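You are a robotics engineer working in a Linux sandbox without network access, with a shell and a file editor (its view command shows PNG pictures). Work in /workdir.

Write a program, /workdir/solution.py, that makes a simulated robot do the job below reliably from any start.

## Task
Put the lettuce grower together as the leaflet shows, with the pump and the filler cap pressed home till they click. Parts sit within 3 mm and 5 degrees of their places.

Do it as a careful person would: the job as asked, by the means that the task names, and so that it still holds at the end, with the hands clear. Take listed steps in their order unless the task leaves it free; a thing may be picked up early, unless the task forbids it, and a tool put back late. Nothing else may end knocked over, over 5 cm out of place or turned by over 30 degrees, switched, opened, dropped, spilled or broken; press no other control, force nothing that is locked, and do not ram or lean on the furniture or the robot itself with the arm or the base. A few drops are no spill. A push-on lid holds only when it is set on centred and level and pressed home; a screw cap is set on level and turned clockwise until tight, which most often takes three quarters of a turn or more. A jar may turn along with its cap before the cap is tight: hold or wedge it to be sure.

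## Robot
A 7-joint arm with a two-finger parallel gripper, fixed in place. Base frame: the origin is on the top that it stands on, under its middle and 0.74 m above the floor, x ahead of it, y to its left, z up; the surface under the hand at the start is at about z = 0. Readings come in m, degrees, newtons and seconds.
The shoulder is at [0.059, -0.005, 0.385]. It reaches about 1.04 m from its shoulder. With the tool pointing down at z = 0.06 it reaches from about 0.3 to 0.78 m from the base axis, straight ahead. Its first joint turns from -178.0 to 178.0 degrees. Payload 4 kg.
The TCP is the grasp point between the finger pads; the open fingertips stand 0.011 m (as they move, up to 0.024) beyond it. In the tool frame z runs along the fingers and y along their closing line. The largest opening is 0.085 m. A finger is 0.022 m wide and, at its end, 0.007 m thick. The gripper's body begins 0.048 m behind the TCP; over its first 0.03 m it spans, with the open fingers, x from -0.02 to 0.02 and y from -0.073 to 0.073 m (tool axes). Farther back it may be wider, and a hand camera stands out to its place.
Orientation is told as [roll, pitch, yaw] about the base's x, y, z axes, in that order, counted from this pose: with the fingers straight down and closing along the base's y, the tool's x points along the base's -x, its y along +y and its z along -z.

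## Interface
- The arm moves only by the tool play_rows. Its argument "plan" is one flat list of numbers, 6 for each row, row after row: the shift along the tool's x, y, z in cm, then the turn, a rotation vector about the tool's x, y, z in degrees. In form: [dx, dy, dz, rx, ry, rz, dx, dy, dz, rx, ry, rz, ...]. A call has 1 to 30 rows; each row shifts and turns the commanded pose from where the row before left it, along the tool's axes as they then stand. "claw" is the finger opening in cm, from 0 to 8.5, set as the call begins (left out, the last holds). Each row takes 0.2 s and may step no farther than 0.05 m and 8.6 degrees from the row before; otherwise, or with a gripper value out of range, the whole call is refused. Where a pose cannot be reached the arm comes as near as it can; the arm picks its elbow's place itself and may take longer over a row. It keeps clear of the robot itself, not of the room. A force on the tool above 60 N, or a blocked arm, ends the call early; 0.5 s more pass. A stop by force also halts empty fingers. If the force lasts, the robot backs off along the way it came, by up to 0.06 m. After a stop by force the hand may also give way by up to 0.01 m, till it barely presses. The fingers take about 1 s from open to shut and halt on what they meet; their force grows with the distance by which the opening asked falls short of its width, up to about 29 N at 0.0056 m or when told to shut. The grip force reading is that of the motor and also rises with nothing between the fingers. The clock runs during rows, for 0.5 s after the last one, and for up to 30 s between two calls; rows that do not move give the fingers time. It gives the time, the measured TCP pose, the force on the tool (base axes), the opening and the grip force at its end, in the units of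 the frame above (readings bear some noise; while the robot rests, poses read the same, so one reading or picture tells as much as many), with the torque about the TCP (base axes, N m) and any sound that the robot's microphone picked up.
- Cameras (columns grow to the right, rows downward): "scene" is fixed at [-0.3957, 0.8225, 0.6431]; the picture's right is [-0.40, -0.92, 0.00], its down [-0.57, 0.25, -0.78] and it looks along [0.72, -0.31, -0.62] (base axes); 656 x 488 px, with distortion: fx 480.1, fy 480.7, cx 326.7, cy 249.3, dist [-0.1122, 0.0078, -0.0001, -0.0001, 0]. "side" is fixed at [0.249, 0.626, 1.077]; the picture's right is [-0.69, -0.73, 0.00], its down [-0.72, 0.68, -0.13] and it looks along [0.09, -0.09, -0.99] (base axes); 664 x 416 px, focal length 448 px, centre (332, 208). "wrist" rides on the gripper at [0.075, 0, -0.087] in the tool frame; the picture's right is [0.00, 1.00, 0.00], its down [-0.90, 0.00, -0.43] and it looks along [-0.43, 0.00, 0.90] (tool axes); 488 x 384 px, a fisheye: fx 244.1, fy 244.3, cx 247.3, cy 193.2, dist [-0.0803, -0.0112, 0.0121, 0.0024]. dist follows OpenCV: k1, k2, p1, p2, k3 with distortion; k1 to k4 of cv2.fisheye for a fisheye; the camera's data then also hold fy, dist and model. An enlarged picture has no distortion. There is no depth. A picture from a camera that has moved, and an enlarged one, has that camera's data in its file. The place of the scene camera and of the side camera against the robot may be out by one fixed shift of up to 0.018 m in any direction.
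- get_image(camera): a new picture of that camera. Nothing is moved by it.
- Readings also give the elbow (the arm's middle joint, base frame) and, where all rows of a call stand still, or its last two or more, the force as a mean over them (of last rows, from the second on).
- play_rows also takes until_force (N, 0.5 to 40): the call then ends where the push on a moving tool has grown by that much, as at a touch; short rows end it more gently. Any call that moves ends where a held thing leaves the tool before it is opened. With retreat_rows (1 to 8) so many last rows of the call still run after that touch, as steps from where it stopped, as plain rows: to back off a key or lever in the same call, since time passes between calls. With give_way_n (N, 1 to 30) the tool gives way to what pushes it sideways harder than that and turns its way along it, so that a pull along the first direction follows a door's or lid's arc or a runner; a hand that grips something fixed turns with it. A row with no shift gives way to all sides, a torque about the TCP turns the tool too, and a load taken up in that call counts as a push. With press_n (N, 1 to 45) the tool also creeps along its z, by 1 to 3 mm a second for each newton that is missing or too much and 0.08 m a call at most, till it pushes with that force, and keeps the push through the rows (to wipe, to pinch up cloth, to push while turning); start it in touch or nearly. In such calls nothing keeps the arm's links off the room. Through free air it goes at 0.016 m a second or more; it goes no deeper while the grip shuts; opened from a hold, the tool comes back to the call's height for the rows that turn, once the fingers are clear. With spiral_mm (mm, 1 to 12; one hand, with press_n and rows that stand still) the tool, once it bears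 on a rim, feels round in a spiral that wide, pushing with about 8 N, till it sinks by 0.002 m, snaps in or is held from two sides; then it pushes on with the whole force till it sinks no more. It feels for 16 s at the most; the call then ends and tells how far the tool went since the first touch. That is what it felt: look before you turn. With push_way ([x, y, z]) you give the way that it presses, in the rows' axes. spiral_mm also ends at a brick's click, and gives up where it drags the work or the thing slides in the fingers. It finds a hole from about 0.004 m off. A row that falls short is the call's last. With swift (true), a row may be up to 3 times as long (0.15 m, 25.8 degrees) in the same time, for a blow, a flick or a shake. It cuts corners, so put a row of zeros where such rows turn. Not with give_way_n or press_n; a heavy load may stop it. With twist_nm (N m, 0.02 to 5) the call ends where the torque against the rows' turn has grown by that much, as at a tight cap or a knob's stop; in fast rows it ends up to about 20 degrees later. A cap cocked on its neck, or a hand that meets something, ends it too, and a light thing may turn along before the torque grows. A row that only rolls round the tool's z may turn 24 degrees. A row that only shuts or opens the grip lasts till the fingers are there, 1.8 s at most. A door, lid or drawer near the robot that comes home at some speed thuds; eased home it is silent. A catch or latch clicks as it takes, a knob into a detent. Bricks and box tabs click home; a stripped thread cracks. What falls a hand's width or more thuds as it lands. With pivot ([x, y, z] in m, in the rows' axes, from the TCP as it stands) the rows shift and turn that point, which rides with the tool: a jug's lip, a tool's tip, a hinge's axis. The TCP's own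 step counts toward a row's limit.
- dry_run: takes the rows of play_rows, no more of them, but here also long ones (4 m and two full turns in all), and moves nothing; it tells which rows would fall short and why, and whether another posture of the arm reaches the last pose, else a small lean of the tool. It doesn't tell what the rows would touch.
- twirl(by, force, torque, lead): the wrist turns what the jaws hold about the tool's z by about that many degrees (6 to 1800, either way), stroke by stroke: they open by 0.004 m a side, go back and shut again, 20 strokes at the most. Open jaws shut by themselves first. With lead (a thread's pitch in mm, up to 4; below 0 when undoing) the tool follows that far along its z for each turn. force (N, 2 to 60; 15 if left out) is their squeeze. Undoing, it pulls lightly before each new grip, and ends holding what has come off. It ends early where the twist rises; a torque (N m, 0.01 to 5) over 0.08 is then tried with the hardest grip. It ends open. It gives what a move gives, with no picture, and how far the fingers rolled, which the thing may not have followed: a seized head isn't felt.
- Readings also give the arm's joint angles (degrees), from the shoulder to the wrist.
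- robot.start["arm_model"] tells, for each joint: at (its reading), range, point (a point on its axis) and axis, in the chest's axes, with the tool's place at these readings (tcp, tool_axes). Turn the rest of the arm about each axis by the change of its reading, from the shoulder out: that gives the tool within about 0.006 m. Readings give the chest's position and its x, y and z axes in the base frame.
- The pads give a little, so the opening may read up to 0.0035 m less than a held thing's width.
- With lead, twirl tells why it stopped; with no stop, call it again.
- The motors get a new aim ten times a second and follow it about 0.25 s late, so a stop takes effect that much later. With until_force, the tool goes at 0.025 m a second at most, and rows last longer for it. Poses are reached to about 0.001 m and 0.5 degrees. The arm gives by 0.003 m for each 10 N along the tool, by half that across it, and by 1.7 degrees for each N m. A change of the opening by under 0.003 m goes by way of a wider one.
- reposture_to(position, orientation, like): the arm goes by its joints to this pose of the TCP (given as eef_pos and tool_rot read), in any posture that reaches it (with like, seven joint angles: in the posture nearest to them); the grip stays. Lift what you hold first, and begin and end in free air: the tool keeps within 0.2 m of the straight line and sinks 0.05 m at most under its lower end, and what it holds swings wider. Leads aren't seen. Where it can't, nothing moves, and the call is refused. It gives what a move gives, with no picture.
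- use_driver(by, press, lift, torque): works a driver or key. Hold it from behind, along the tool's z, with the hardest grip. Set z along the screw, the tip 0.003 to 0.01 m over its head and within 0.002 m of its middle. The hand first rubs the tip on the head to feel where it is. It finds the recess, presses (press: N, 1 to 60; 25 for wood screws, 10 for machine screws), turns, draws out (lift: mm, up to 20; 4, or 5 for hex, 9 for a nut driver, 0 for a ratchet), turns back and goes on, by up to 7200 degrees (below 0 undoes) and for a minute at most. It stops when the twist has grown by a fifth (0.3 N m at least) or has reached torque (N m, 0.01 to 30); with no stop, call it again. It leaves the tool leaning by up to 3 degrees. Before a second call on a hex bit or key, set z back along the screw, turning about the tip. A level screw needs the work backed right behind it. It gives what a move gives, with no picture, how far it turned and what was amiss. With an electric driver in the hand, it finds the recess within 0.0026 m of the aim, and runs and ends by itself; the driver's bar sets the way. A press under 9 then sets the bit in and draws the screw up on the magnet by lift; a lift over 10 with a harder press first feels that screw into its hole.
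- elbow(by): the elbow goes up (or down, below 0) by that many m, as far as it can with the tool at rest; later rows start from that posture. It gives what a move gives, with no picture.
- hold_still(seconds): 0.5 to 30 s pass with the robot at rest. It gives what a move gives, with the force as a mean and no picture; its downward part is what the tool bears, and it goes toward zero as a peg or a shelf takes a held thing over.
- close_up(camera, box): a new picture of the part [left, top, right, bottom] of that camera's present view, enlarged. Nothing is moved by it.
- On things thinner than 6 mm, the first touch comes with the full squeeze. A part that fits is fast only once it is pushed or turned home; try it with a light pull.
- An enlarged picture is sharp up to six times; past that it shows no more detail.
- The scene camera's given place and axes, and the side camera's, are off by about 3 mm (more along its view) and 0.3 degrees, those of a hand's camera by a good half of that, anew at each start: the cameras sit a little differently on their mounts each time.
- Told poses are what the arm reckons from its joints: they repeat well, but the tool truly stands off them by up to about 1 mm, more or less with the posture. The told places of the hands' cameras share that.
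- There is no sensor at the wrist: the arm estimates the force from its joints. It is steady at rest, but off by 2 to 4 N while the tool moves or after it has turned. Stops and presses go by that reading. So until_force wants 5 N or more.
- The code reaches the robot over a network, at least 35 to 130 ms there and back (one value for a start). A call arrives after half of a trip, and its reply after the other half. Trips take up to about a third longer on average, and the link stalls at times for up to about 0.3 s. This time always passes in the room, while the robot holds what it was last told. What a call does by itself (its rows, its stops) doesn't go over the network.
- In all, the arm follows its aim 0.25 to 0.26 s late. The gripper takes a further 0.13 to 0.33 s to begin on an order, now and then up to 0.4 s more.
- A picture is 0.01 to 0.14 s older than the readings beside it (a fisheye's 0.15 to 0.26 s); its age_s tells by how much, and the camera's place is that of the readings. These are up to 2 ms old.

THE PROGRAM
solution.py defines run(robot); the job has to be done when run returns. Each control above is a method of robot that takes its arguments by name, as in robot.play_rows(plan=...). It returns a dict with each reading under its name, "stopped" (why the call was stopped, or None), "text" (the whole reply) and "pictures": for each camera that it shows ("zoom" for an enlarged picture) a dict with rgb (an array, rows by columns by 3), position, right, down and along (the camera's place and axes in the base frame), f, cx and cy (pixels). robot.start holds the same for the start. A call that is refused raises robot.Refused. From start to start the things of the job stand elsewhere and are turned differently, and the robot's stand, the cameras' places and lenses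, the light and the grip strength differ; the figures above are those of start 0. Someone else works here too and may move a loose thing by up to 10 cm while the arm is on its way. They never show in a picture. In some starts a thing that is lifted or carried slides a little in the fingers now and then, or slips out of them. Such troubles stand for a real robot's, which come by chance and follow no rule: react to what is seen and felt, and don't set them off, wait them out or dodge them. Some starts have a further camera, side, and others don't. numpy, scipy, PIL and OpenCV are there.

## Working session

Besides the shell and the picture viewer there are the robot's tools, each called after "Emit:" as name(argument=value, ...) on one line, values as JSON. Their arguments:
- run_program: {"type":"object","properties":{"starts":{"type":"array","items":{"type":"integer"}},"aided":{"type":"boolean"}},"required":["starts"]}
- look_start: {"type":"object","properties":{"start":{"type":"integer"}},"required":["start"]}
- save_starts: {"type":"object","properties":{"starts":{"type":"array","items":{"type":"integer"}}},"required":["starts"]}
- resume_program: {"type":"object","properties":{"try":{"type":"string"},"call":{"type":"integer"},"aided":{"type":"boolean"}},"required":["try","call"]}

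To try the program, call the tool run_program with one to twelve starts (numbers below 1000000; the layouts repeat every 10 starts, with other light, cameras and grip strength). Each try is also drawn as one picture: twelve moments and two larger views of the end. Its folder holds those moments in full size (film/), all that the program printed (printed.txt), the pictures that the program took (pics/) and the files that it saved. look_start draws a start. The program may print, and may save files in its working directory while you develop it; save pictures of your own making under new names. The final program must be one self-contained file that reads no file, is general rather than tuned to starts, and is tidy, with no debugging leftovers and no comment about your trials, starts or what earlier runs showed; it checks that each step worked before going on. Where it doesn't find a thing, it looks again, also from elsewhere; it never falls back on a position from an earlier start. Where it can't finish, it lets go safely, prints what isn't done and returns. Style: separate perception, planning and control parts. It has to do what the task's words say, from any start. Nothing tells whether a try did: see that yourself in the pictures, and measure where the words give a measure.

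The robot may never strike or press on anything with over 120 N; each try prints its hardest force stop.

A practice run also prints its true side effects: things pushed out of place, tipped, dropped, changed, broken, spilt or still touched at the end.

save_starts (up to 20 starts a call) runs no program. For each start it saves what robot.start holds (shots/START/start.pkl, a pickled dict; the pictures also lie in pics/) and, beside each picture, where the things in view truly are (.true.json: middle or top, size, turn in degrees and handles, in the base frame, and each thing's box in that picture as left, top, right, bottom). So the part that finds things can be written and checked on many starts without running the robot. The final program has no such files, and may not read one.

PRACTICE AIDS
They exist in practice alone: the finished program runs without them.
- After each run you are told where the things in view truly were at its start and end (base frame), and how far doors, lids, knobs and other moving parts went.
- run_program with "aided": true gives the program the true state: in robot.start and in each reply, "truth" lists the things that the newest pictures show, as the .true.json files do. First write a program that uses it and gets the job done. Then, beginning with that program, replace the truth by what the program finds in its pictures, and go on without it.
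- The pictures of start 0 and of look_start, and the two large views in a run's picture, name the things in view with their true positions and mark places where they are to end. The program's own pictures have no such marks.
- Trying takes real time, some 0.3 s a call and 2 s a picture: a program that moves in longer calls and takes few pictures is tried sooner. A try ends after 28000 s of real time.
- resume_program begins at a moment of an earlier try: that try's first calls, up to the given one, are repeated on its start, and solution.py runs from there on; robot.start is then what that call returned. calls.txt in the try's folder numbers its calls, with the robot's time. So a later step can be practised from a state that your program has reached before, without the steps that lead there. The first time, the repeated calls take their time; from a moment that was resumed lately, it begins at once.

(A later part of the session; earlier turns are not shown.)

Emit:
run_program(starts=[53155,54156,55157,56158,57159,58160,59161,60162,61163,62164,63165,64166])

```text
start 53155: the program ran to its end; ended at 629 s after 377 calls; force stops 0; side effects: none; picture: runs/073_start53155/film.png
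truly, at the start (base frame, m): grow deck middle [0.138, 0.298, 0.027], turned -90.0 degrees; net basket middle [0.572, 0.203, 0.04], turned -180.0 degrees; seed pod middle [0.567, 0.293, 0.043], turned -180.0 degrees; clear dome middle [0.452, 0.403, 0.031], turned -180.0 degrees; net basket middle [0.652, 0.203, 0.04], turned -180.0 degrees; seed pod middle [0.647, 0.293, 0.043], turned -180.0 degrees; clear dome middle [0.537, 0.403, 0.031], turned -180.0 degrees; net basket middle [0.732, 0.203, 0.04], turned -180.0 degrees; seed pod middle [0.727, 0.293, 0.043], turned -180.0 degrees; clear dome middle [0.622, 0.403, 0.031], turned -180.0 degrees; lamp post middle [0.737, 0.403, 0.122], turned -180.0 degrees; lamp hood middle [-0.012, 0.303, 0.024], turned -90.0 degrees; water pump middle [0.267, 0.398, 0.036], turned -180.0 degrees; filler cap middle [0.347, 0.398, 0.02], turned -180.0 degrees; grower tank middle [0.372, 0.245, 0.051], turned -180.0 degrees; grower board middle [0.362, 0.303, 0.019], turned -180.0 degrees
truly, at the end (base frame, m): grow deck middle [0.372, 0.258, 0.097], turned 180.0 degrees; net basket middle [0.33, 0.258, 0.082], turned -180.0 degrees; seed pod middle [0.331, 0.259, 0.089], turned 180.0 degrees; clear dome middle [0.331, 0.259, 0.116], turned -149.0 degrees; net basket middle [0.4, 0.258, 0.082], turned 178.0 degrees; seed pod middle [0.4, 0.259, 0.089], turned -180.0 degrees; clear dome middle [0.4, 0.258, 0.116], turned 179.0 degrees; net basket middle [0.471, 0.259, 0.082], turned 174.0 degrees; seed pod middle [0.471, 0.258, 0.089], turned 180.0 degrees; clear dome middle [0.471, 0.258, 0.116], turned -180.0 degrees; lamp post middle [0.372, 0.184, 0.142], turned -180.0 degrees; lamp hood middle [0.372, 0.229, 0.242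], turned -180.0 degrees; water pump middle [0.274, 0.258, 0.044], turned 175.0 degrees; filler cap middle [0.267, 0.258, 0.102], turned -180.0 degrees; grower tank middle [0.372, 0.245, 0.051], turned -180.0 degrees; grower board middle [0.362, 0.303, 0.019], turned -180.0 degrees
Setback with the basket: the basket has left the fingers
Setback with the dome: the dome has left the fingers
The grower is put together.

start 54156: the program ran to its end; ended at 524 s after 321 calls; force stops 0; side effects: none; picture: runs/073_start54156/film.png
truly, at the start (base frame, m): grow deck middle [0.138, 0.298, 0.027], turned -90.0 degrees; net basket middle [0.572, 0.203, 0.04], turned -180.0 degrees; seed pod middle [0.567, 0.293, 0.043], turned -180.0 degrees; clear dome middle [0.452, 0.403, 0.031], turned -180.0 degrees; net basket middle [0.652, 0.203, 0.04], turned -180.0 degrees; seed pod middle [0.647, 0.293, 0.043], turned -180.0 degrees; clear dome middle [0.537, 0.403, 0.031], turned -180.0 degrees; net basket middle [0.732, 0.203, 0.04], turned -180.0 degrees; seed pod middle [0.727, 0.293, 0.043], turned -180.0 degrees; clear dome middle [0.622, 0.403, 0.031], turned -180.0 degrees; lamp post middle [0.737, 0.403, 0.122], turned -180.0 degrees; lamp hood middle [-0.012, 0.303, 0.024], turned -90.0 degrees; water pump middle [0.267, 0.398, 0.036], turned -180.0 degrees; filler cap middle [0.347, 0.398, 0.02], turned -180.0 degrees; grower tank middle [0.372, 0.245, 0.051], turned -180.0 degrees; grower board middle [0.362, 0.303, 0.019], turned -180.0 degrees
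truly, at the end (base frame, m): grow deck middle [0.371, 0.258, 0.097], turned -180.0 degrees; net basket middle [0.329, 0.259, 0.082], turned 180.0 degrees; seed pod middle [0.33, 0.259, 0.089], turned 179.0 degrees; clear dome middle [0.33, 0.259, 0.116], turned 180.0 degrees; net basket middle [0.4, 0.259, 0.082], turned -180.0 degrees; seed pod middle [0.399, 0.258, 0.089], turned -180.0 degrees; clear dome middle [0.4, 0.259, 0.116], turned -180.0 degrees; net basket middle [0.469, 0.259, 0.082], turned 180.0 degrees; seed pod middle [0.468, 0.258, 0.089], turned 180.0 degrees; clear dome middle [0.47, 0.259, 0.116], turned -179.0 degrees; lamp post middle [0.372, 0.185, 0.142], turned 180.0 degrees; lamp hood middle [0.372, 0.23, 0.242], turned 180.0 degrees; water pump middle [0.274, 0.258, 0.044], turned 180.0 degrees; filler cap middle [0.266, 0.258, 0.102], turned 180.0 degrees; grower tank middle [0.372, 0.245, 0.051], turned 180.0 degrees; grower board middle [0.362, 0.303, 0.019], turned -180.0 degrees
The grower is put together.

start 55157: the program ran to its end; ended at 543 s after 335 calls; force stops 0; side effects: none; picture: runs/073_start55157/film.png
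truly, at the start (base frame, m): grow deck middle [0.138, 0.298, 0.027], turned -90.0 degrees; net basket middle [0.572, 0.203, 0.04], turned -180.0 degrees; seed pod middle [0.567, 0.293, 0.043], turned -180.0 degrees; clear dome middle [0.452, 0.403, 0.031], turned -180.0 degrees; net basket middle [0.652, 0.203, 0.04], turned -180.0 degrees; seed pod middle [0.647, 0.293, 0.043], turned -180.0 degrees; clear dome middle [0.537, 0.403, 0.031], turned -180.0 degrees; net basket middle [0.732, 0.203, 0.04], turned -180.0 degrees; seed pod middle [0.727, 0.293, 0.043], turned -180.0 degrees; clear dome middle [0.622, 0.403, 0.031], turned -180.0 degrees; lamp post middle [0.737, 0.403, 0.122], turned -180.0 degrees; lamp hood middle [-0.012, 0.303, 0.024], turned -90.0 degrees; water pump middle [0.267, 0.398, 0.036], turned -180.0 degrees; filler cap middle [0.347, 0.398, 0.02], turned -180.0 degrees; grower board middle [0.362, 0.303, 0.019], turned -180.0 degrees; grower tank middle [0.372, 0.245, 0.051], turned -180.0 degrees
truly, at the end (base frame, m): grow deck middle [0.372, 0.258, 0.097], turned -180.0 degrees; net basket middle [0.33, 0.258, 0.082], turned 180.0 degrees; seed pod middle [0.331, 0.259, 0.089], turned 180.0 degrees; clear dome middle [0.33, 0.258, 0.116], turned 180.0 degrees; net basket middle [0.4, 0.258, 0.082], turned 178.0 degrees; seed pod middle [0.401, 0.258, 0.089], turned -180.0 degrees; clear dome middle [0.401, 0.258, 0.116], turned -180.0 degrees; net basket middle [0.471, 0.258, 0.082], turned -180.0 degrees; seed pod middle [0.472, 0.259, 0.089], turned -179.0 degrees; clear dome middle [0.471, 0.259, 0.116], turned -180.0 degrees; lamp post middle [0.372, 0.184, 0.142], turned -180.0 degrees; lamp hood middle [0.372, 0.229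, 0.242], turned -180.0 degrees; water pump middle [0.274, 0.258, 0.044], turned 180.0 degrees; filler cap middle [0.267, 0.258, 0.102], turned 180.0 degrees; grower tank middle [0.372, 0.245, 0.051], turned -180.0 degrees; grower board middle [0.362, 0.303, 0.019], turned -180.0 degrees
The grower is put together.

start 56158: the program ran to its end; ended at 520 s after 322 calls; force stops 0; side effects: none; picture: runs/073_start56158/film.png
truly, at the start (base frame, m): grow deck middle [0.138, 0.298, 0.027], turned -90.0 degrees; net basket middle [0.572, 0.203, 0.04], turned -180.0 degrees; seed pod middle [0.567, 0.293, 0.043], turned -180.0 degrees; clear dome middle [0.452, 0.403, 0.031], turned -180.0 degrees; net basket middle [0.652, 0.203, 0.04], turned -180.0 degrees; seed pod middle [0.647, 0.293, 0.043], turned -180.0 degrees; clear dome middle [0.537, 0.403, 0.031], turned -180.0 degrees; net basket middle [0.732, 0.203, 0.04], turned -180.0 degrees; seed pod middle [0.727, 0.293, 0.043], turned -180.0 degrees; clear dome middle [0.622, 0.403, 0.031], turned -180.0 degrees; lamp post middle [0.737, 0.403, 0.122], turned -180.0 degrees; lamp hood middle [-0.012, 0.303, 0.024], turned -90.0 degrees; water pump middle [0.267, 0.398, 0.036], turned -180.0 degrees; filler cap middle [0.347, 0.398, 0.02], turned -180.0 degrees
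truly, at the end (base frame, m): grow deck middle [0.372, 0.258, 0.097], turned -180.0 degrees; net basket middle [0.33, 0.259, 0.082], turned -180.0 degrees; seed pod middle [0.329, 0.26, 0.089], turned -180.0 degrees; clear dome middle [0.331, 0.259, 0.116], turned -180.0 degrees; net basket middle [0.4, 0.258, 0.082], turned -179.0 degrees; seed pod middle [0.4, 0.259, 0.089], turned -179.0 degrees; clear dome middle [0.401, 0.258, 0.116], turned -180.0 degrees; net basket middle [0.471, 0.258, 0.082], turned -180.0 degrees; seed pod middle [0.469, 0.258, 0.089], turned -180.0 degrees; clear dome middle [0.471, 0.258, 0.116], turned -180.0 degrees; lamp post middle [0.372, 0.184, 0.142], turned -180.0 degrees; lamp hood middle [0.372, 0.229, 0.242], turned -180.0 degrees; water pump middle [0.274, 0.258, 0.044], turned -179.0 degrees; filler cap middle [0.267, 0.258, 0.102], turned -180.0 degrees; grower tank middle [0.372, 0.245, 0.051], turned -180.0 degrees; grower board middle [0.362, 0.303, 0.019], turned -180.0 degrees
The grower is put together.

start 57159: the program ran to its end; ended at 555 s after 331 calls; force stops 0; side effects: none; picture: runs/073_start57159/film.png
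truly, at the start (base frame, m): grow deck middle [0.088, 0.448, 0.027], turned -90.0 degrees; net basket middle [0.522, 0.353, 0.04], turned -180.0 degrees; seed pod middle [0.517, 0.443, 0.043], turned -180.0 degrees; clear dome middle [0.402, 0.553, 0.031], turned -180.0 degrees; net basket middle [0.602, 0.353, 0.04], turned -180.0 degrees; seed pod middle [0.597, 0.443, 0.043], turned -180.0 degrees; clear dome middle [0.487, 0.553, 0.031], turned -180.0 degrees; net basket middle [0.682, 0.353, 0.04], turned -180.0 degrees; seed pod middle [0.677, 0.443, 0.043], turned -180.0 degrees; clear dome middle [0.572, 0.553, 0.031], turned -180.0 degrees; lamp post middle [0.687, 0.553, 0.122], turned -180.0 degrees; lamp hood middle [-0.061, 0.453, 0.024], turned -90.0 degrees; water pump middle [0.217, 0.548, 0.036], turned -180.0 degrees; filler cap middle [0.297, 0.548, 0.02], turned -180.0 degrees; grower tank middle [0.322, 0.395, 0.051], turned -180.0 degrees; grower leaflet middle [0.388, 0.099, 0.133], turned 173.0 degrees
truly, at the end (base frame, m): grow deck middle [0.322, 0.408, 0.097], turned 180.0 degrees; net basket middle [0.281, 0.409, 0.082], turned -180.0 degrees; seed pod middle [0.282, 0.408, 0.089], turned -180.0 degrees; clear dome middle [0.281, 0.408, 0.116], turned -180.0 degrees; net basket middle [0.351, 0.409, 0.082], turned -180.0 degrees; seed pod middle [0.351, 0.409, 0.089], turned 180.0 degrees; clear dome middle [0.35, 0.409, 0.116], turned 180.0 degrees; net basket middle [0.421, 0.409, 0.082], turned -180.0 degrees; seed pod middle [0.42, 0.409, 0.089], turned 180.0 degrees; clear dome middle [0.421, 0.409, 0.116], turned -180.0 degrees; lamp post middle [0.322, 0.334, 0.142], turned -180.0 degrees; lamp hood middle [0.322, 0.379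, 0.242], turned 180.0 degrees; water pump middle [0.224, 0.408, 0.044], turned 180.0 degrees; filler cap middle [0.217, 0.408, 0.102], turned -177.0 degrees; grower tank middle [0.322, 0.395, 0.051], turned -180.0 degrees; grower board middle [0.312, 0.453, 0.019], turned -180.0 degrees
The grower is put together.

start 58160: the program ran to its end; ended at 517 s after 321 calls; force stops 0; side effects: none; picture: runs/073_start58160/film.png
truly, at the start (base frame, m): grow deck middle [0.088, 0.448, 0.027], turned -90.0 degrees; net basket middle [0.522, 0.353, 0.04], turned -180.0 degrees; seed pod middle [0.517, 0.443, 0.043], turned -180.0 degrees; clear dome middle [0.402, 0.553, 0.031], turned -180.0 degrees; net basket middle [0.602, 0.353, 0.04], turned -180.0 degrees; seed pod middle [0.597, 0.443, 0.043], turned -180.0 degrees; clear dome middle [0.487, 0.553, 0.031], turned -180.0 degrees; net basket middle [0.682, 0.353, 0.04], turned -180.0 degrees; seed pod middle [0.677, 0.443, 0.043], turned -180.0 degrees; clear dome middle [0.572, 0.553, 0.031], turned -180.0 degrees; lamp post middle [0.687, 0.553, 0.122], turned -180.0 degrees; lamp hood middle [-0.061, 0.453, 0.024], turned -90.0 degrees; water pump middle [0.217, 0.548, 0.036], turned -180.0 degrees; filler cap middle [0.297, 0.548, 0.02], turned -180.0 degrees; grower leaflet middle [0.372, 0.114, 0.133], turned -169.0 degrees; grower tank middle [0.322, 0.395, 0.051], turned -180.0 degrees
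truly, at the end (base frame, m): grow deck middle [0.322, 0.408, 0.097], turned 180.0 degrees; net basket middle [0.28, 0.408, 0.082], turned 180.0 degrees; seed pod middle [0.28, 0.408, 0.089], turned 179.0 degrees; clear dome middle [0.28, 0.408, 0.116], turned 180.0 degrees; net basket middle [0.349, 0.408, 0.082], turned 180.0 degrees; seed pod middle [0.35, 0.407, 0.089], turned -179.0 degrees; clear dome middle [0.35, 0.407, 0.116], turned 180.0 degrees; net basket middle [0.42, 0.407, 0.082], turned -180.0 degrees; seed pod middle [0.419, 0.408, 0.089], turned -180.0 degrees; clear dome middle [0.421, 0.407, 0.116], turned -180.0 degrees; lamp post middle [0.322, 0.334, 0.142], turned 180.0 degrees; lamp hood middle [0.322, 0.38, 0.242], turned 180.0 degrees; water pump middle [0.224, 0.408, 0.044], turned 180.0 degrees; filler cap middle [0.217, 0.408, 0.102], turned -180.0 degrees; grower tank middle [0.322, 0.395, 0.051], turned 180.0 degrees; grower board middle [0.312, 0.453, 0.019], turned 180.0 degrees
The grower is put together.

start 59161: the program ran to its end; ended at 537 s after 330 calls; force stops 0; side effects: none; picture: runs/073_start59161/film.png
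truly, at the start (base frame, m): grow deck middle [0.138, 0.298, 0.027], turned -90.0 degrees; net basket middle [0.572, 0.203, 0.04], turned -180.0 degrees; seed pod middle [0.567, 0.293, 0.043], turned -180.0 degrees; clear dome middle [0.452, 0.403, 0.031], turned -180.0 degrees; net basket middle [0.652, 0.203, 0.04], turned -180.0 degrees; seed pod middle [0.647, 0.293, 0.043], turned -180.0 degrees; clear dome middle [0.537, 0.403, 0.031], turned -180.0 degrees; net basket middle [0.732, 0.203, 0.04], turned -180.0 degrees; seed pod middle [0.727, 0.293, 0.043], turned -180.0 degrees; clear dome middle [0.622, 0.403, 0.031], turned -180.0 degrees; lamp post middle [0.737, 0.403, 0.122], turned -180.0 degrees; lamp hood middle [-0.012, 0.303, 0.024], turned -90.0 degrees; water pump middle [0.267, 0.398, 0.036], turned -180.0 degrees; filler cap middle [0.347, 0.398, 0.02], turned -180.0 degrees; grower tank middle [0.372, 0.245, 0.051], turned -180.0 degrees; grower board middle [0.362, 0.303, 0.019], turned -180.0 degrees
truly, at the end (base frame, m): grow deck middle [0.372, 0.258, 0.097], turned 180.0 degrees; net basket middle [0.331, 0.257, 0.082], turned 173.0 degrees; seed pod middle [0.332, 0.258, 0.089], turned -180.0 degrees; clear dome middle [0.332, 0.257, 0.116], turned -179.0 degrees; net basket middle [0.401, 0.257, 0.082], turned -180.0 degrees; seed pod middle [0.4, 0.256, 0.089], turned -179.0 degrees; clear dome middle [0.401, 0.257, 0.116], turned 180.0 degrees; net basket middle [0.47, 0.257, 0.082], turned -180.0 degrees; seed pod middle [0.469, 0.257, 0.089], turned -172.0 degrees; clear dome middle [0.471, 0.258, 0.116], turned -180.0 degrees; lamp post middle [0.372, 0.184, 0.142], turned -180.0 degrees; lamp hood middle [0.372, 0.229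, 0.242], turned -180.0 degrees; water pump middle [0.274, 0.258, 0.044], turned 180.0 degrees; filler cap middle [0.267, 0.258, 0.102], turned 180.0 degrees; grower tank middle [0.372, 0.245, 0.051], turned -180.0 degrees; grower board middle [0.362, 0.303, 0.019], turned -180.0 degrees
The grower is put together.

start 60162: the program ran to its end; ended at 515 s after 316 calls; force stops 0; side effects: none; picture: runs/073_start60162/film.png
truly, at the start (base frame, m): grow deck middle [0.088, 0.448, 0.027], turned -90.0 degrees; net basket middle [0.522, 0.353, 0.04], turned -180.0 degrees; seed pod middle [0.517, 0.443, 0.043], turned -180.0 degrees; clear dome middle [0.402, 0.553, 0.031], turned -180.0 degrees; net basket middle [0.602, 0.353, 0.04], turned -180.0 degrees; seed pod middle [0.597, 0.443, 0.043], turned -180.0 degrees; clear dome middle [0.487, 0.553, 0.031], turned -180.0 degrees; net basket middle [0.682, 0.353, 0.04], turned -180.0 degrees; seed pod middle [0.677, 0.443, 0.043], turned -180.0 degrees; clear dome middle [0.572, 0.553, 0.031], turned -180.0 degrees; lamp post middle [0.687, 0.553, 0.122], turned -180.0 degrees; lamp hood middle [-0.062, 0.453, 0.024], turned -90.0 degrees; water pump middle [0.217, 0.548, 0.036], turned -180.0 degrees; filler cap middle [0.297, 0.548, 0.02], turned -180.0 degrees; grower leaflet middle [0.386, 0.108, 0.133], turned 167.0 degrees; grower tank middle [0.322, 0.395, 0.051], turned -180.0 degrees
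truly, at the end (base frame, m): grow deck middle [0.322, 0.409, 0.097], turned 180.0 degrees; net basket middle [0.28, 0.409, 0.082], turned 171.0 degrees; seed pod middle [0.28, 0.41, 0.089], turned -180.0 degrees; clear dome middle [0.28, 0.409, 0.116], turned 180.0 degrees; net basket middle [0.35, 0.408, 0.082], turned -180.0 degrees; seed pod middle [0.35, 0.409, 0.089], turned -180.0 degrees; clear dome middle [0.351, 0.408, 0.116], turned -180.0 degrees; net basket middle [0.421, 0.409, 0.082], turned 171.0 degrees; seed pod middle [0.42, 0.41, 0.089], turned -179.0 degrees; clear dome middle [0.421, 0.409, 0.116], turned -180.0 degrees; lamp post middle [0.322, 0.334, 0.142], turned 180.0 degrees; lamp hood middle [0.322, 0.38, 0.242], turned 180.0 degrees; water pump middle [0.224, 0.408, 0.044], turned -180.0 degrees; filler cap middle [0.217, 0.409, 0.102], turned -180.0 degrees; grower tank middle [0.322, 0.395, 0.051], turned 180.0 degrees; grower board middle [0.312, 0.453, 0.019], turned -180.0 degrees
The grower is put together.

start 61163: the program ran to its end; ended at 525 s after 330 calls; force stops 0; side effects: none; picture: runs/073_start61163/film.png
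truly, at the start (base frame, m): grow deck middle [0.138, 0.298, 0.027], turned -90.0 degrees; net basket middle [0.572, 0.203, 0.04], turned -180.0 degrees; seed pod middle [0.567, 0.293, 0.043], turned -180.0 degrees; clear dome middle [0.452, 0.403, 0.031], turned -180.0 degrees; net basket middle [0.652, 0.203, 0.04], turned -180.0 degrees; seed pod middle [0.647, 0.293, 0.043], turned -180.0 degrees; clear dome middle [0.537, 0.403, 0.031], turned -180.0 degrees; net basket middle [0.732, 0.203, 0.04], turned -180.0 degrees; seed pod middle [0.727, 0.293, 0.043], turned -180.0 degrees; clear dome middle [0.622, 0.403, 0.031], turned -180.0 degrees; lamp post middle [0.737, 0.403, 0.122], turned -180.0 degrees; lamp hood middle [-0.012, 0.303, 0.024], turned -90.0 degrees; water pump middle [0.267, 0.398, 0.036], turned -180.0 degrees; filler cap middle [0.347, 0.398, 0.02], turned -180.0 degrees; grower board middle [0.362, 0.303, 0.019], turned -180.0 degrees; grower tank middle [0.372, 0.245, 0.051], turned -180.0 degrees
truly, at the end (base frame, m): grow deck middle [0.372, 0.258, 0.097], turned -180.0 degrees; net basket middle [0.33, 0.258, 0.082], turned 180.0 degrees; seed pod middle [0.33, 0.258, 0.089], turned 180.0 degrees; clear dome middle [0.331, 0.259, 0.116], turned 180.0 degrees; net basket middle [0.4, 0.258, 0.082], turned -179.0 degrees; seed pod middle [0.401, 0.258, 0.089], turned -180.0 degrees; clear dome middle [0.4, 0.258, 0.116], turned -180.0 degrees; net basket middle [0.47, 0.258, 0.082], turned -180.0 degrees; seed pod middle [0.47, 0.258, 0.089], turned -179.0 degrees; clear dome middle [0.471, 0.259, 0.116], turned -179.0 degrees; lamp post middle [0.372, 0.184, 0.142], turned -180.0 degrees; lamp hood middle [0.372, 0.229,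 0.242], turned -180.0 degrees; water pump middle [0.274, 0.258, 0.044], turned -180.0 degrees; filler cap middle [0.267, 0.258, 0.102], turned -179.0 degrees; grower tank middle [0.372, 0.245, 0.051], turned -180.0 degrees; grower board middle [0.362, 0.303, 0.019], turned -180.0 degrees
The grower is put together.

start 62164: the program ran to its end; ended at 531 s after 322 calls; force stops 0; side effects: none; picture: runs/073_start62164/film.png
truly, at the start (base frame, m): grow deck middle [0.138, 0.298, 0.027], turned -90.0 degrees; net basket middle [0.572, 0.203, 0.04], turned -180.0 degrees; seed pod middle [0.567, 0.293, 0.043], turned -180.0 degrees; clear dome middle [0.452, 0.403, 0.031], turned -180.0 degrees; net basket middle [0.652, 0.203, 0.04], turned -180.0 degrees; seed pod middle [0.647, 0.293, 0.043], turned -180.0 degrees; clear dome middle [0.537, 0.403, 0.031], turned -180.0 degrees; net basket middle [0.732, 0.203, 0.04], turned -180.0 degrees; seed pod middle [0.727, 0.293, 0.043], turned -180.0 degrees; clear dome middle [0.622, 0.403, 0.031], turned -180.0 degrees; lamp post middle [0.737, 0.403, 0.122], turned -180.0 degrees; lamp hood middle [-0.012, 0.303, 0.024], turned -90.0 degrees; water pump middle [0.267, 0.398, 0.036], turned -180.0 degrees; filler cap middle [0.347, 0.398, 0.02], turned -180.0 degrees; grower leaflet middle [0.444, -0.053, 0.133], turned -174.0 degrees; grower tank middle [0.372, 0.245, 0.051], turned -180.0 degrees
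truly, at the end (base frame, m): grow deck middle [0.372, 0.259, 0.097], turned 180.0 degrees; net basket middle [0.331, 0.259, 0.082], turned 180.0 degrees; seed pod middle [0.331, 0.258, 0.089], turned -180.0 degrees; clear dome middle [0.331, 0.259, 0.116], turned 180.0 degrees; net basket middle [0.401, 0.258, 0.082], turned -174.0 degrees; seed pod middle [0.401, 0.259, 0.089], turned -179.0 degrees; clear dome middle [0.401, 0.258, 0.116], turned 180.0 degrees; net basket middle [0.471, 0.258, 0.082], turned 180.0 degrees; seed pod middle [0.47, 0.258, 0.089], turned 180.0 degrees; clear dome middle [0.471, 0.258, 0.116], turned 180.0 degrees; lamp post middle [0.372, 0.184, 0.142], turned 180.0 degrees; lamp hood middle [0.372, 0.229, 0.242], turned 180.0 degrees; water pump middle [0.274, 0.258, 0.044], turned -180.0 degrees; filler cap middle [0.267, 0.259, 0.102], turned 171.0 degrees; grower tank middle [0.372, 0.245, 0.051], turned 180.0 degrees; grower board middle [0.362, 0.303, 0.019], turned -180.0 degrees
The grower is put together.

start 63165: the program ran to its end; ended at 546 s after 327 calls; force stops 0; side effects: none; picture: runs/073_start63165/film.png
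truly, at the start (base frame, m): grow deck middle [0.138, 0.298, 0.027], turned -90.0 degrees; net basket middle [0.572, 0.203, 0.04], turned -180.0 degrees; seed pod middle [0.567, 0.293, 0.043], turned -180.0 degrees; clear dome middle [0.452, 0.403, 0.031], turned -180.0 degrees; net basket middle [0.652, 0.203, 0.04], turned -180.0 degrees; seed pod middle [0.647, 0.293, 0.043], turned -180.0 degrees; clear dome middle [0.537, 0.403, 0.031], turned -180.0 degrees; net basket middle [0.732, 0.203, 0.04], turned -180.0 degrees; seed pod middle [0.727, 0.293, 0.043], turned -180.0 degrees; clear dome middle [0.622, 0.403, 0.031], turned -180.0 degrees; lamp post middle [0.737, 0.403, 0.122], turned -180.0 degrees; lamp hood middle [-0.012, 0.303, 0.024], turned -90.0 degrees; water pump middle [0.267, 0.398, 0.036], turned -180.0 degrees; filler cap middle [0.347, 0.398, 0.02], turned -180.0 degrees; grower board middle [0.362, 0.303, 0.019], turned -180.0 degrees; grower tank middle [0.372, 0.245, 0.051], turned -180.0 degrees
truly, at the end (base frame, m): grow deck middle [0.372, 0.258, 0.097], turned -180.0 degrees; net basket middle [0.331, 0.257, 0.082], turned 180.0 degrees; seed pod middle [0.332, 0.257, 0.089], turned 179.0 degrees; clear dome middle [0.331, 0.257, 0.116], turned 179.0 degrees; net basket middle [0.4, 0.258, 0.082], turned -178.0 degrees; seed pod middle [0.399, 0.259, 0.089], turned 180.0 degrees; clear dome middle [0.4, 0.258, 0.116], turned -179.0 degrees; net basket middle [0.471, 0.258, 0.082], turned -180.0 degrees; seed pod middle [0.47, 0.258, 0.089], turned 180.0 degrees; clear dome middle [0.472, 0.258, 0.116], turned -180.0 degrees; lamp post middle [0.372, 0.184, 0.142], turned -180.0 degrees; lamp hood middle [0.371, 0.229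, 0.242], turned -180.0 degrees; water pump middle [0.274, 0.258, 0.044], turned -180.0 degrees; filler cap middle [0.267, 0.258, 0.102], turned -180.0 degrees; grower tank middle [0.372, 0.245, 0.051], turned -180.0 degrees; grower board middle [0.362, 0.303, 0.019], turned -180.0 degrees
The grower is put together.

start 64166: the program ran to its end; ended at 525 s after 323 calls; force stops 0; side effects: none; picture: runs/073_start64166/film.png
truly, at the start (base frame, m): grow deck middle [0.138, 0.298, 0.027], turned -90.0 degrees; net basket middle [0.572, 0.203, 0.04], turned -180.0 degrees; seed pod middle [0.567, 0.293, 0.043], turned -180.0 degrees; clear dome middle [0.452, 0.403, 0.031], turned -180.0 degrees; net basket middle [0.652, 0.203, 0.04], turned -180.0 degrees; seed pod middle [0.647, 0.293, 0.043], turned -180.0 degrees; clear dome middle [0.537, 0.403, 0.031], turned -180.0 degrees; net basket middle [0.732, 0.203, 0.04], turned -180.0 degrees; seed pod middle [0.727, 0.293, 0.043], turned -180.0 degrees; clear dome middle [0.622, 0.403, 0.031], turned -180.0 degrees; lamp post middle [0.737, 0.403, 0.122], turned -180.0 degrees; lamp hood middle [-0.012, 0.303, 0.024], turned -90.0 degrees; water pump middle [0.267, 0.398, 0.036], turned -180.0 degrees; filler cap middle [0.347, 0.398, 0.02], turned -180.0 degrees; grower tank middle [0.372, 0.245, 0.051], turned -180.0 degrees; grower board middle [0.362, 0.303, 0.019], turned -180.0 degrees
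truly, at the end (base frame, m): grow deck middle [0.371, 0.258, 0.097], turned -180.0 degrees; net basket middle [0.329, 0.259, 0.082], turned -179.0 degrees; seed pod middle [0.328, 0.259, 0.089], turned -180.0 degrees; clear dome middle [0.33, 0.259, 0.116], turned -179.0 degrees; net basket middle [0.399, 0.259, 0.082], turned -180.0 degrees; seed pod middle [0.4, 0.258, 0.089], turned -180.0 degrees; clear dome middle [0.399, 0.258, 0.116], turned 179.0 degrees; net basket middle [0.47, 0.259, 0.082], turned -180.0 degrees; seed pod middle [0.469, 0.259, 0.089], turned -179.0 degrees; clear dome middle [0.471, 0.259, 0.116], turned -180.0 degrees; lamp post middle [0.372, 0.184, 0.142], turned -180.0 degrees; lamp hood middle [0.371, 0.229, 0.242], turned -180.0 degrees; water pump middle [0.274, 0.258, 0.044], turned -180.0 degrees; filler cap middle [0.266, 0.258, 0.102], turned 180.0 degrees; grower tank middle [0.372, 0.245, 0.051], turned -180.0 degrees; grower board middle [0.362, 0.303, 0.019], turned -180.0 degrees
The grower is put together.
```

View /workdir/runs/073_start53155/film.png

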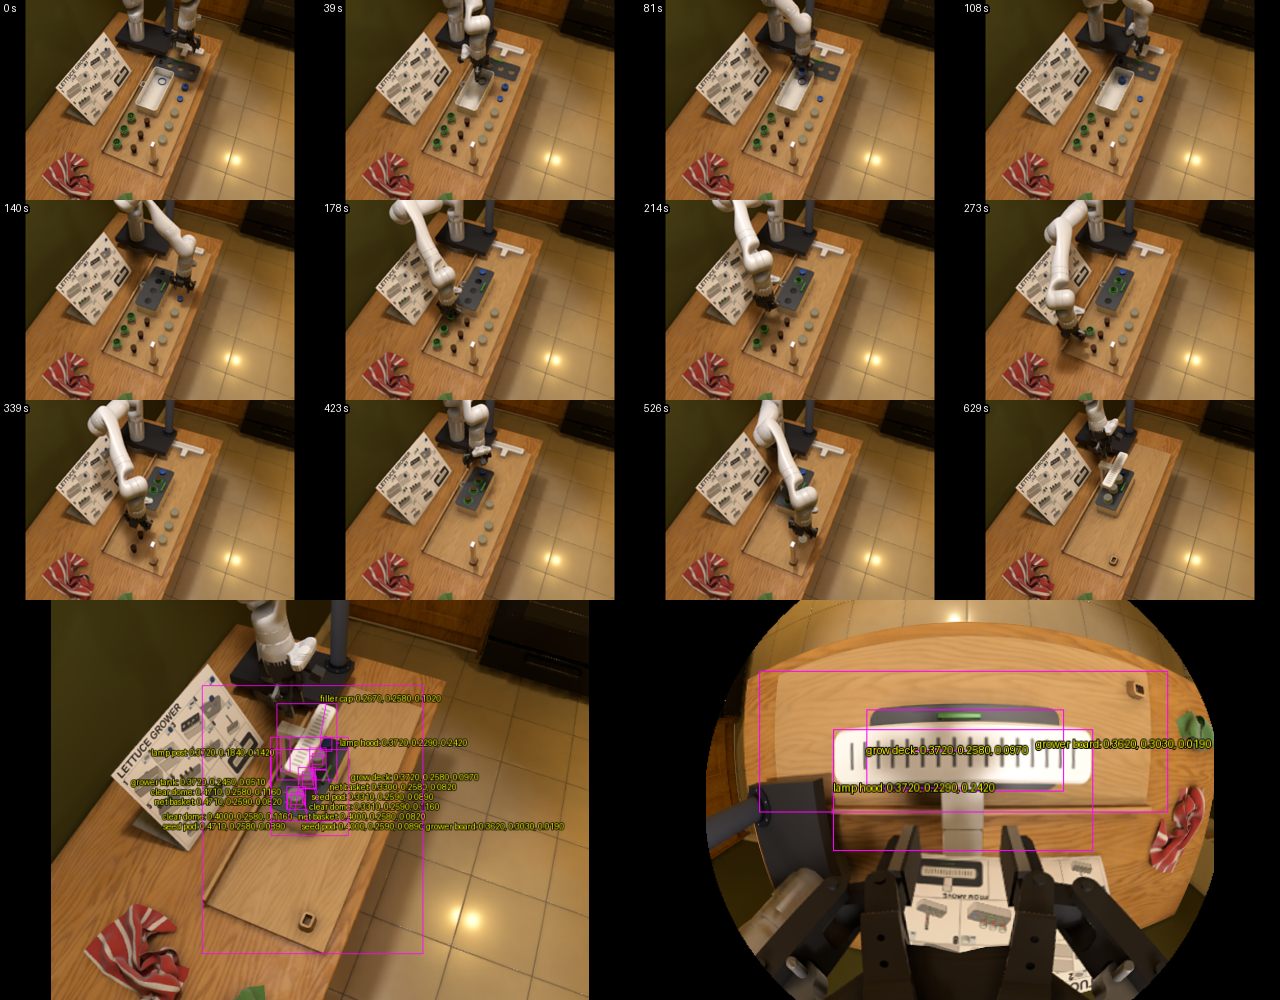

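```bash
cd /workdir && for d in runs/073_*; do echo "$d: clicks $(grep -ci click $d/calls.txt) thuds $(grep -ci thud $d/calls.txt)"; done; head -20 runs/073_start53155/calls.txt
```

```text
runs/073_start53155: clicks 0 thuds 0
runs/073_start54156: clicks 0 thuds 0
runs/073_start55157: clicks 0 thuds 0
runs/073_start56158: clicks 0 thuds 0
runs/073_start57159: clicks 0 thuds 0
runs/073_start58160: clicks 0 thuds 0
runs/073_start59161: clicks 0 thuds 0
runs/073_start60162: clicks 0 thuds 0
runs/073_start61163: clicks 0 thuds 0
runs/073_start62164: clicks 0 thuds 0
runs/073_start63165: clicks 0 thuds 0
runs/073_start64166: clicks 0 thuds 0
1 0.1 s get_image
2 7.5 s play_rows
3 7.6 s get_image
4 11.1 s play_rows
5 11.1 s get_image
6 13.6 s play_rows
7 13.7 s get_image
8 16.0 s play_rows
9 16.1 s get_image
10 19.7 s reposture_to
11 20.4 s play_rows
12 22.0 s play_rows
13 22.0 s get_image
14 39.1 s play_rows
15 39.1 s get_image
16 42.1 s play_rows
17 42.2 s get_image
18 46.7 s play_rows
19 46.8 s get_image
20 51.3 s play_rows
```

```bash
cd /workdir; grep -nE "open\(|pickle|truth|note\(|\.json|np\.load|imread|imwrite|np\.save|TODO|debug|start [0-9]|earlier run|trial" solution.py | head -20; echo ---; grep -nE "^import|^from" solution.py; echo ---; grep -n "print(" solution.py; echo ---; python3 -m pyflakes solution.py 2>&1 | head; sed -n 1,30p solution.py
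```

```text
---
7:import copy
8:import itertools
9:from dataclasses import dataclass, field, replace
11:import cv2
12:import numpy as np
13:from scipy.spatial import ConvexHull
14:from scipy.spatial.transform import Rotation
---
2450:            print("The hand is not clear:", mishap)
2455:            print("Not fitted:", ", ".join(step.kind.name for step in steps))
2458:                print(f"The {part.kind.name} is in its place, but no click was heard.")
2460:            print("The grower is put together.")
2469:                print(f"Setback with the {step.kind.name}: {mishap}")
---
python3.13: No module named pyflakes
"""Assembles the lettuce grower in the order of its leaflet.

The file has four parts: geometry and the kit's shapes, perception (wrist
camera), planning (grips, postures, paths) and control (moves and the job).
Lengths are in mm, angles in degrees and poses in the base frame unless noted.
"""
import copy
import itertools
from dataclasses import dataclass, field, replace

import cv2
import numpy as np
from scipy.spatial import ConvexHull
from scipy.spatial.transform import Rotation


# =============================================================================
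# Geometry
# =============================================================================

UP = np.array([0.0, 0.0, 1.0])
FINGERS_DOWN = np.diag([-1.0, 1.0, -1.0])


def rotation(vector):
    return Rotation.from_rotvec(vector, degrees=True).as_matrix()


def rotation_vector(matrix):
    return Rotation.from_matrix(matrix).as_rotvec(degrees=True)
```

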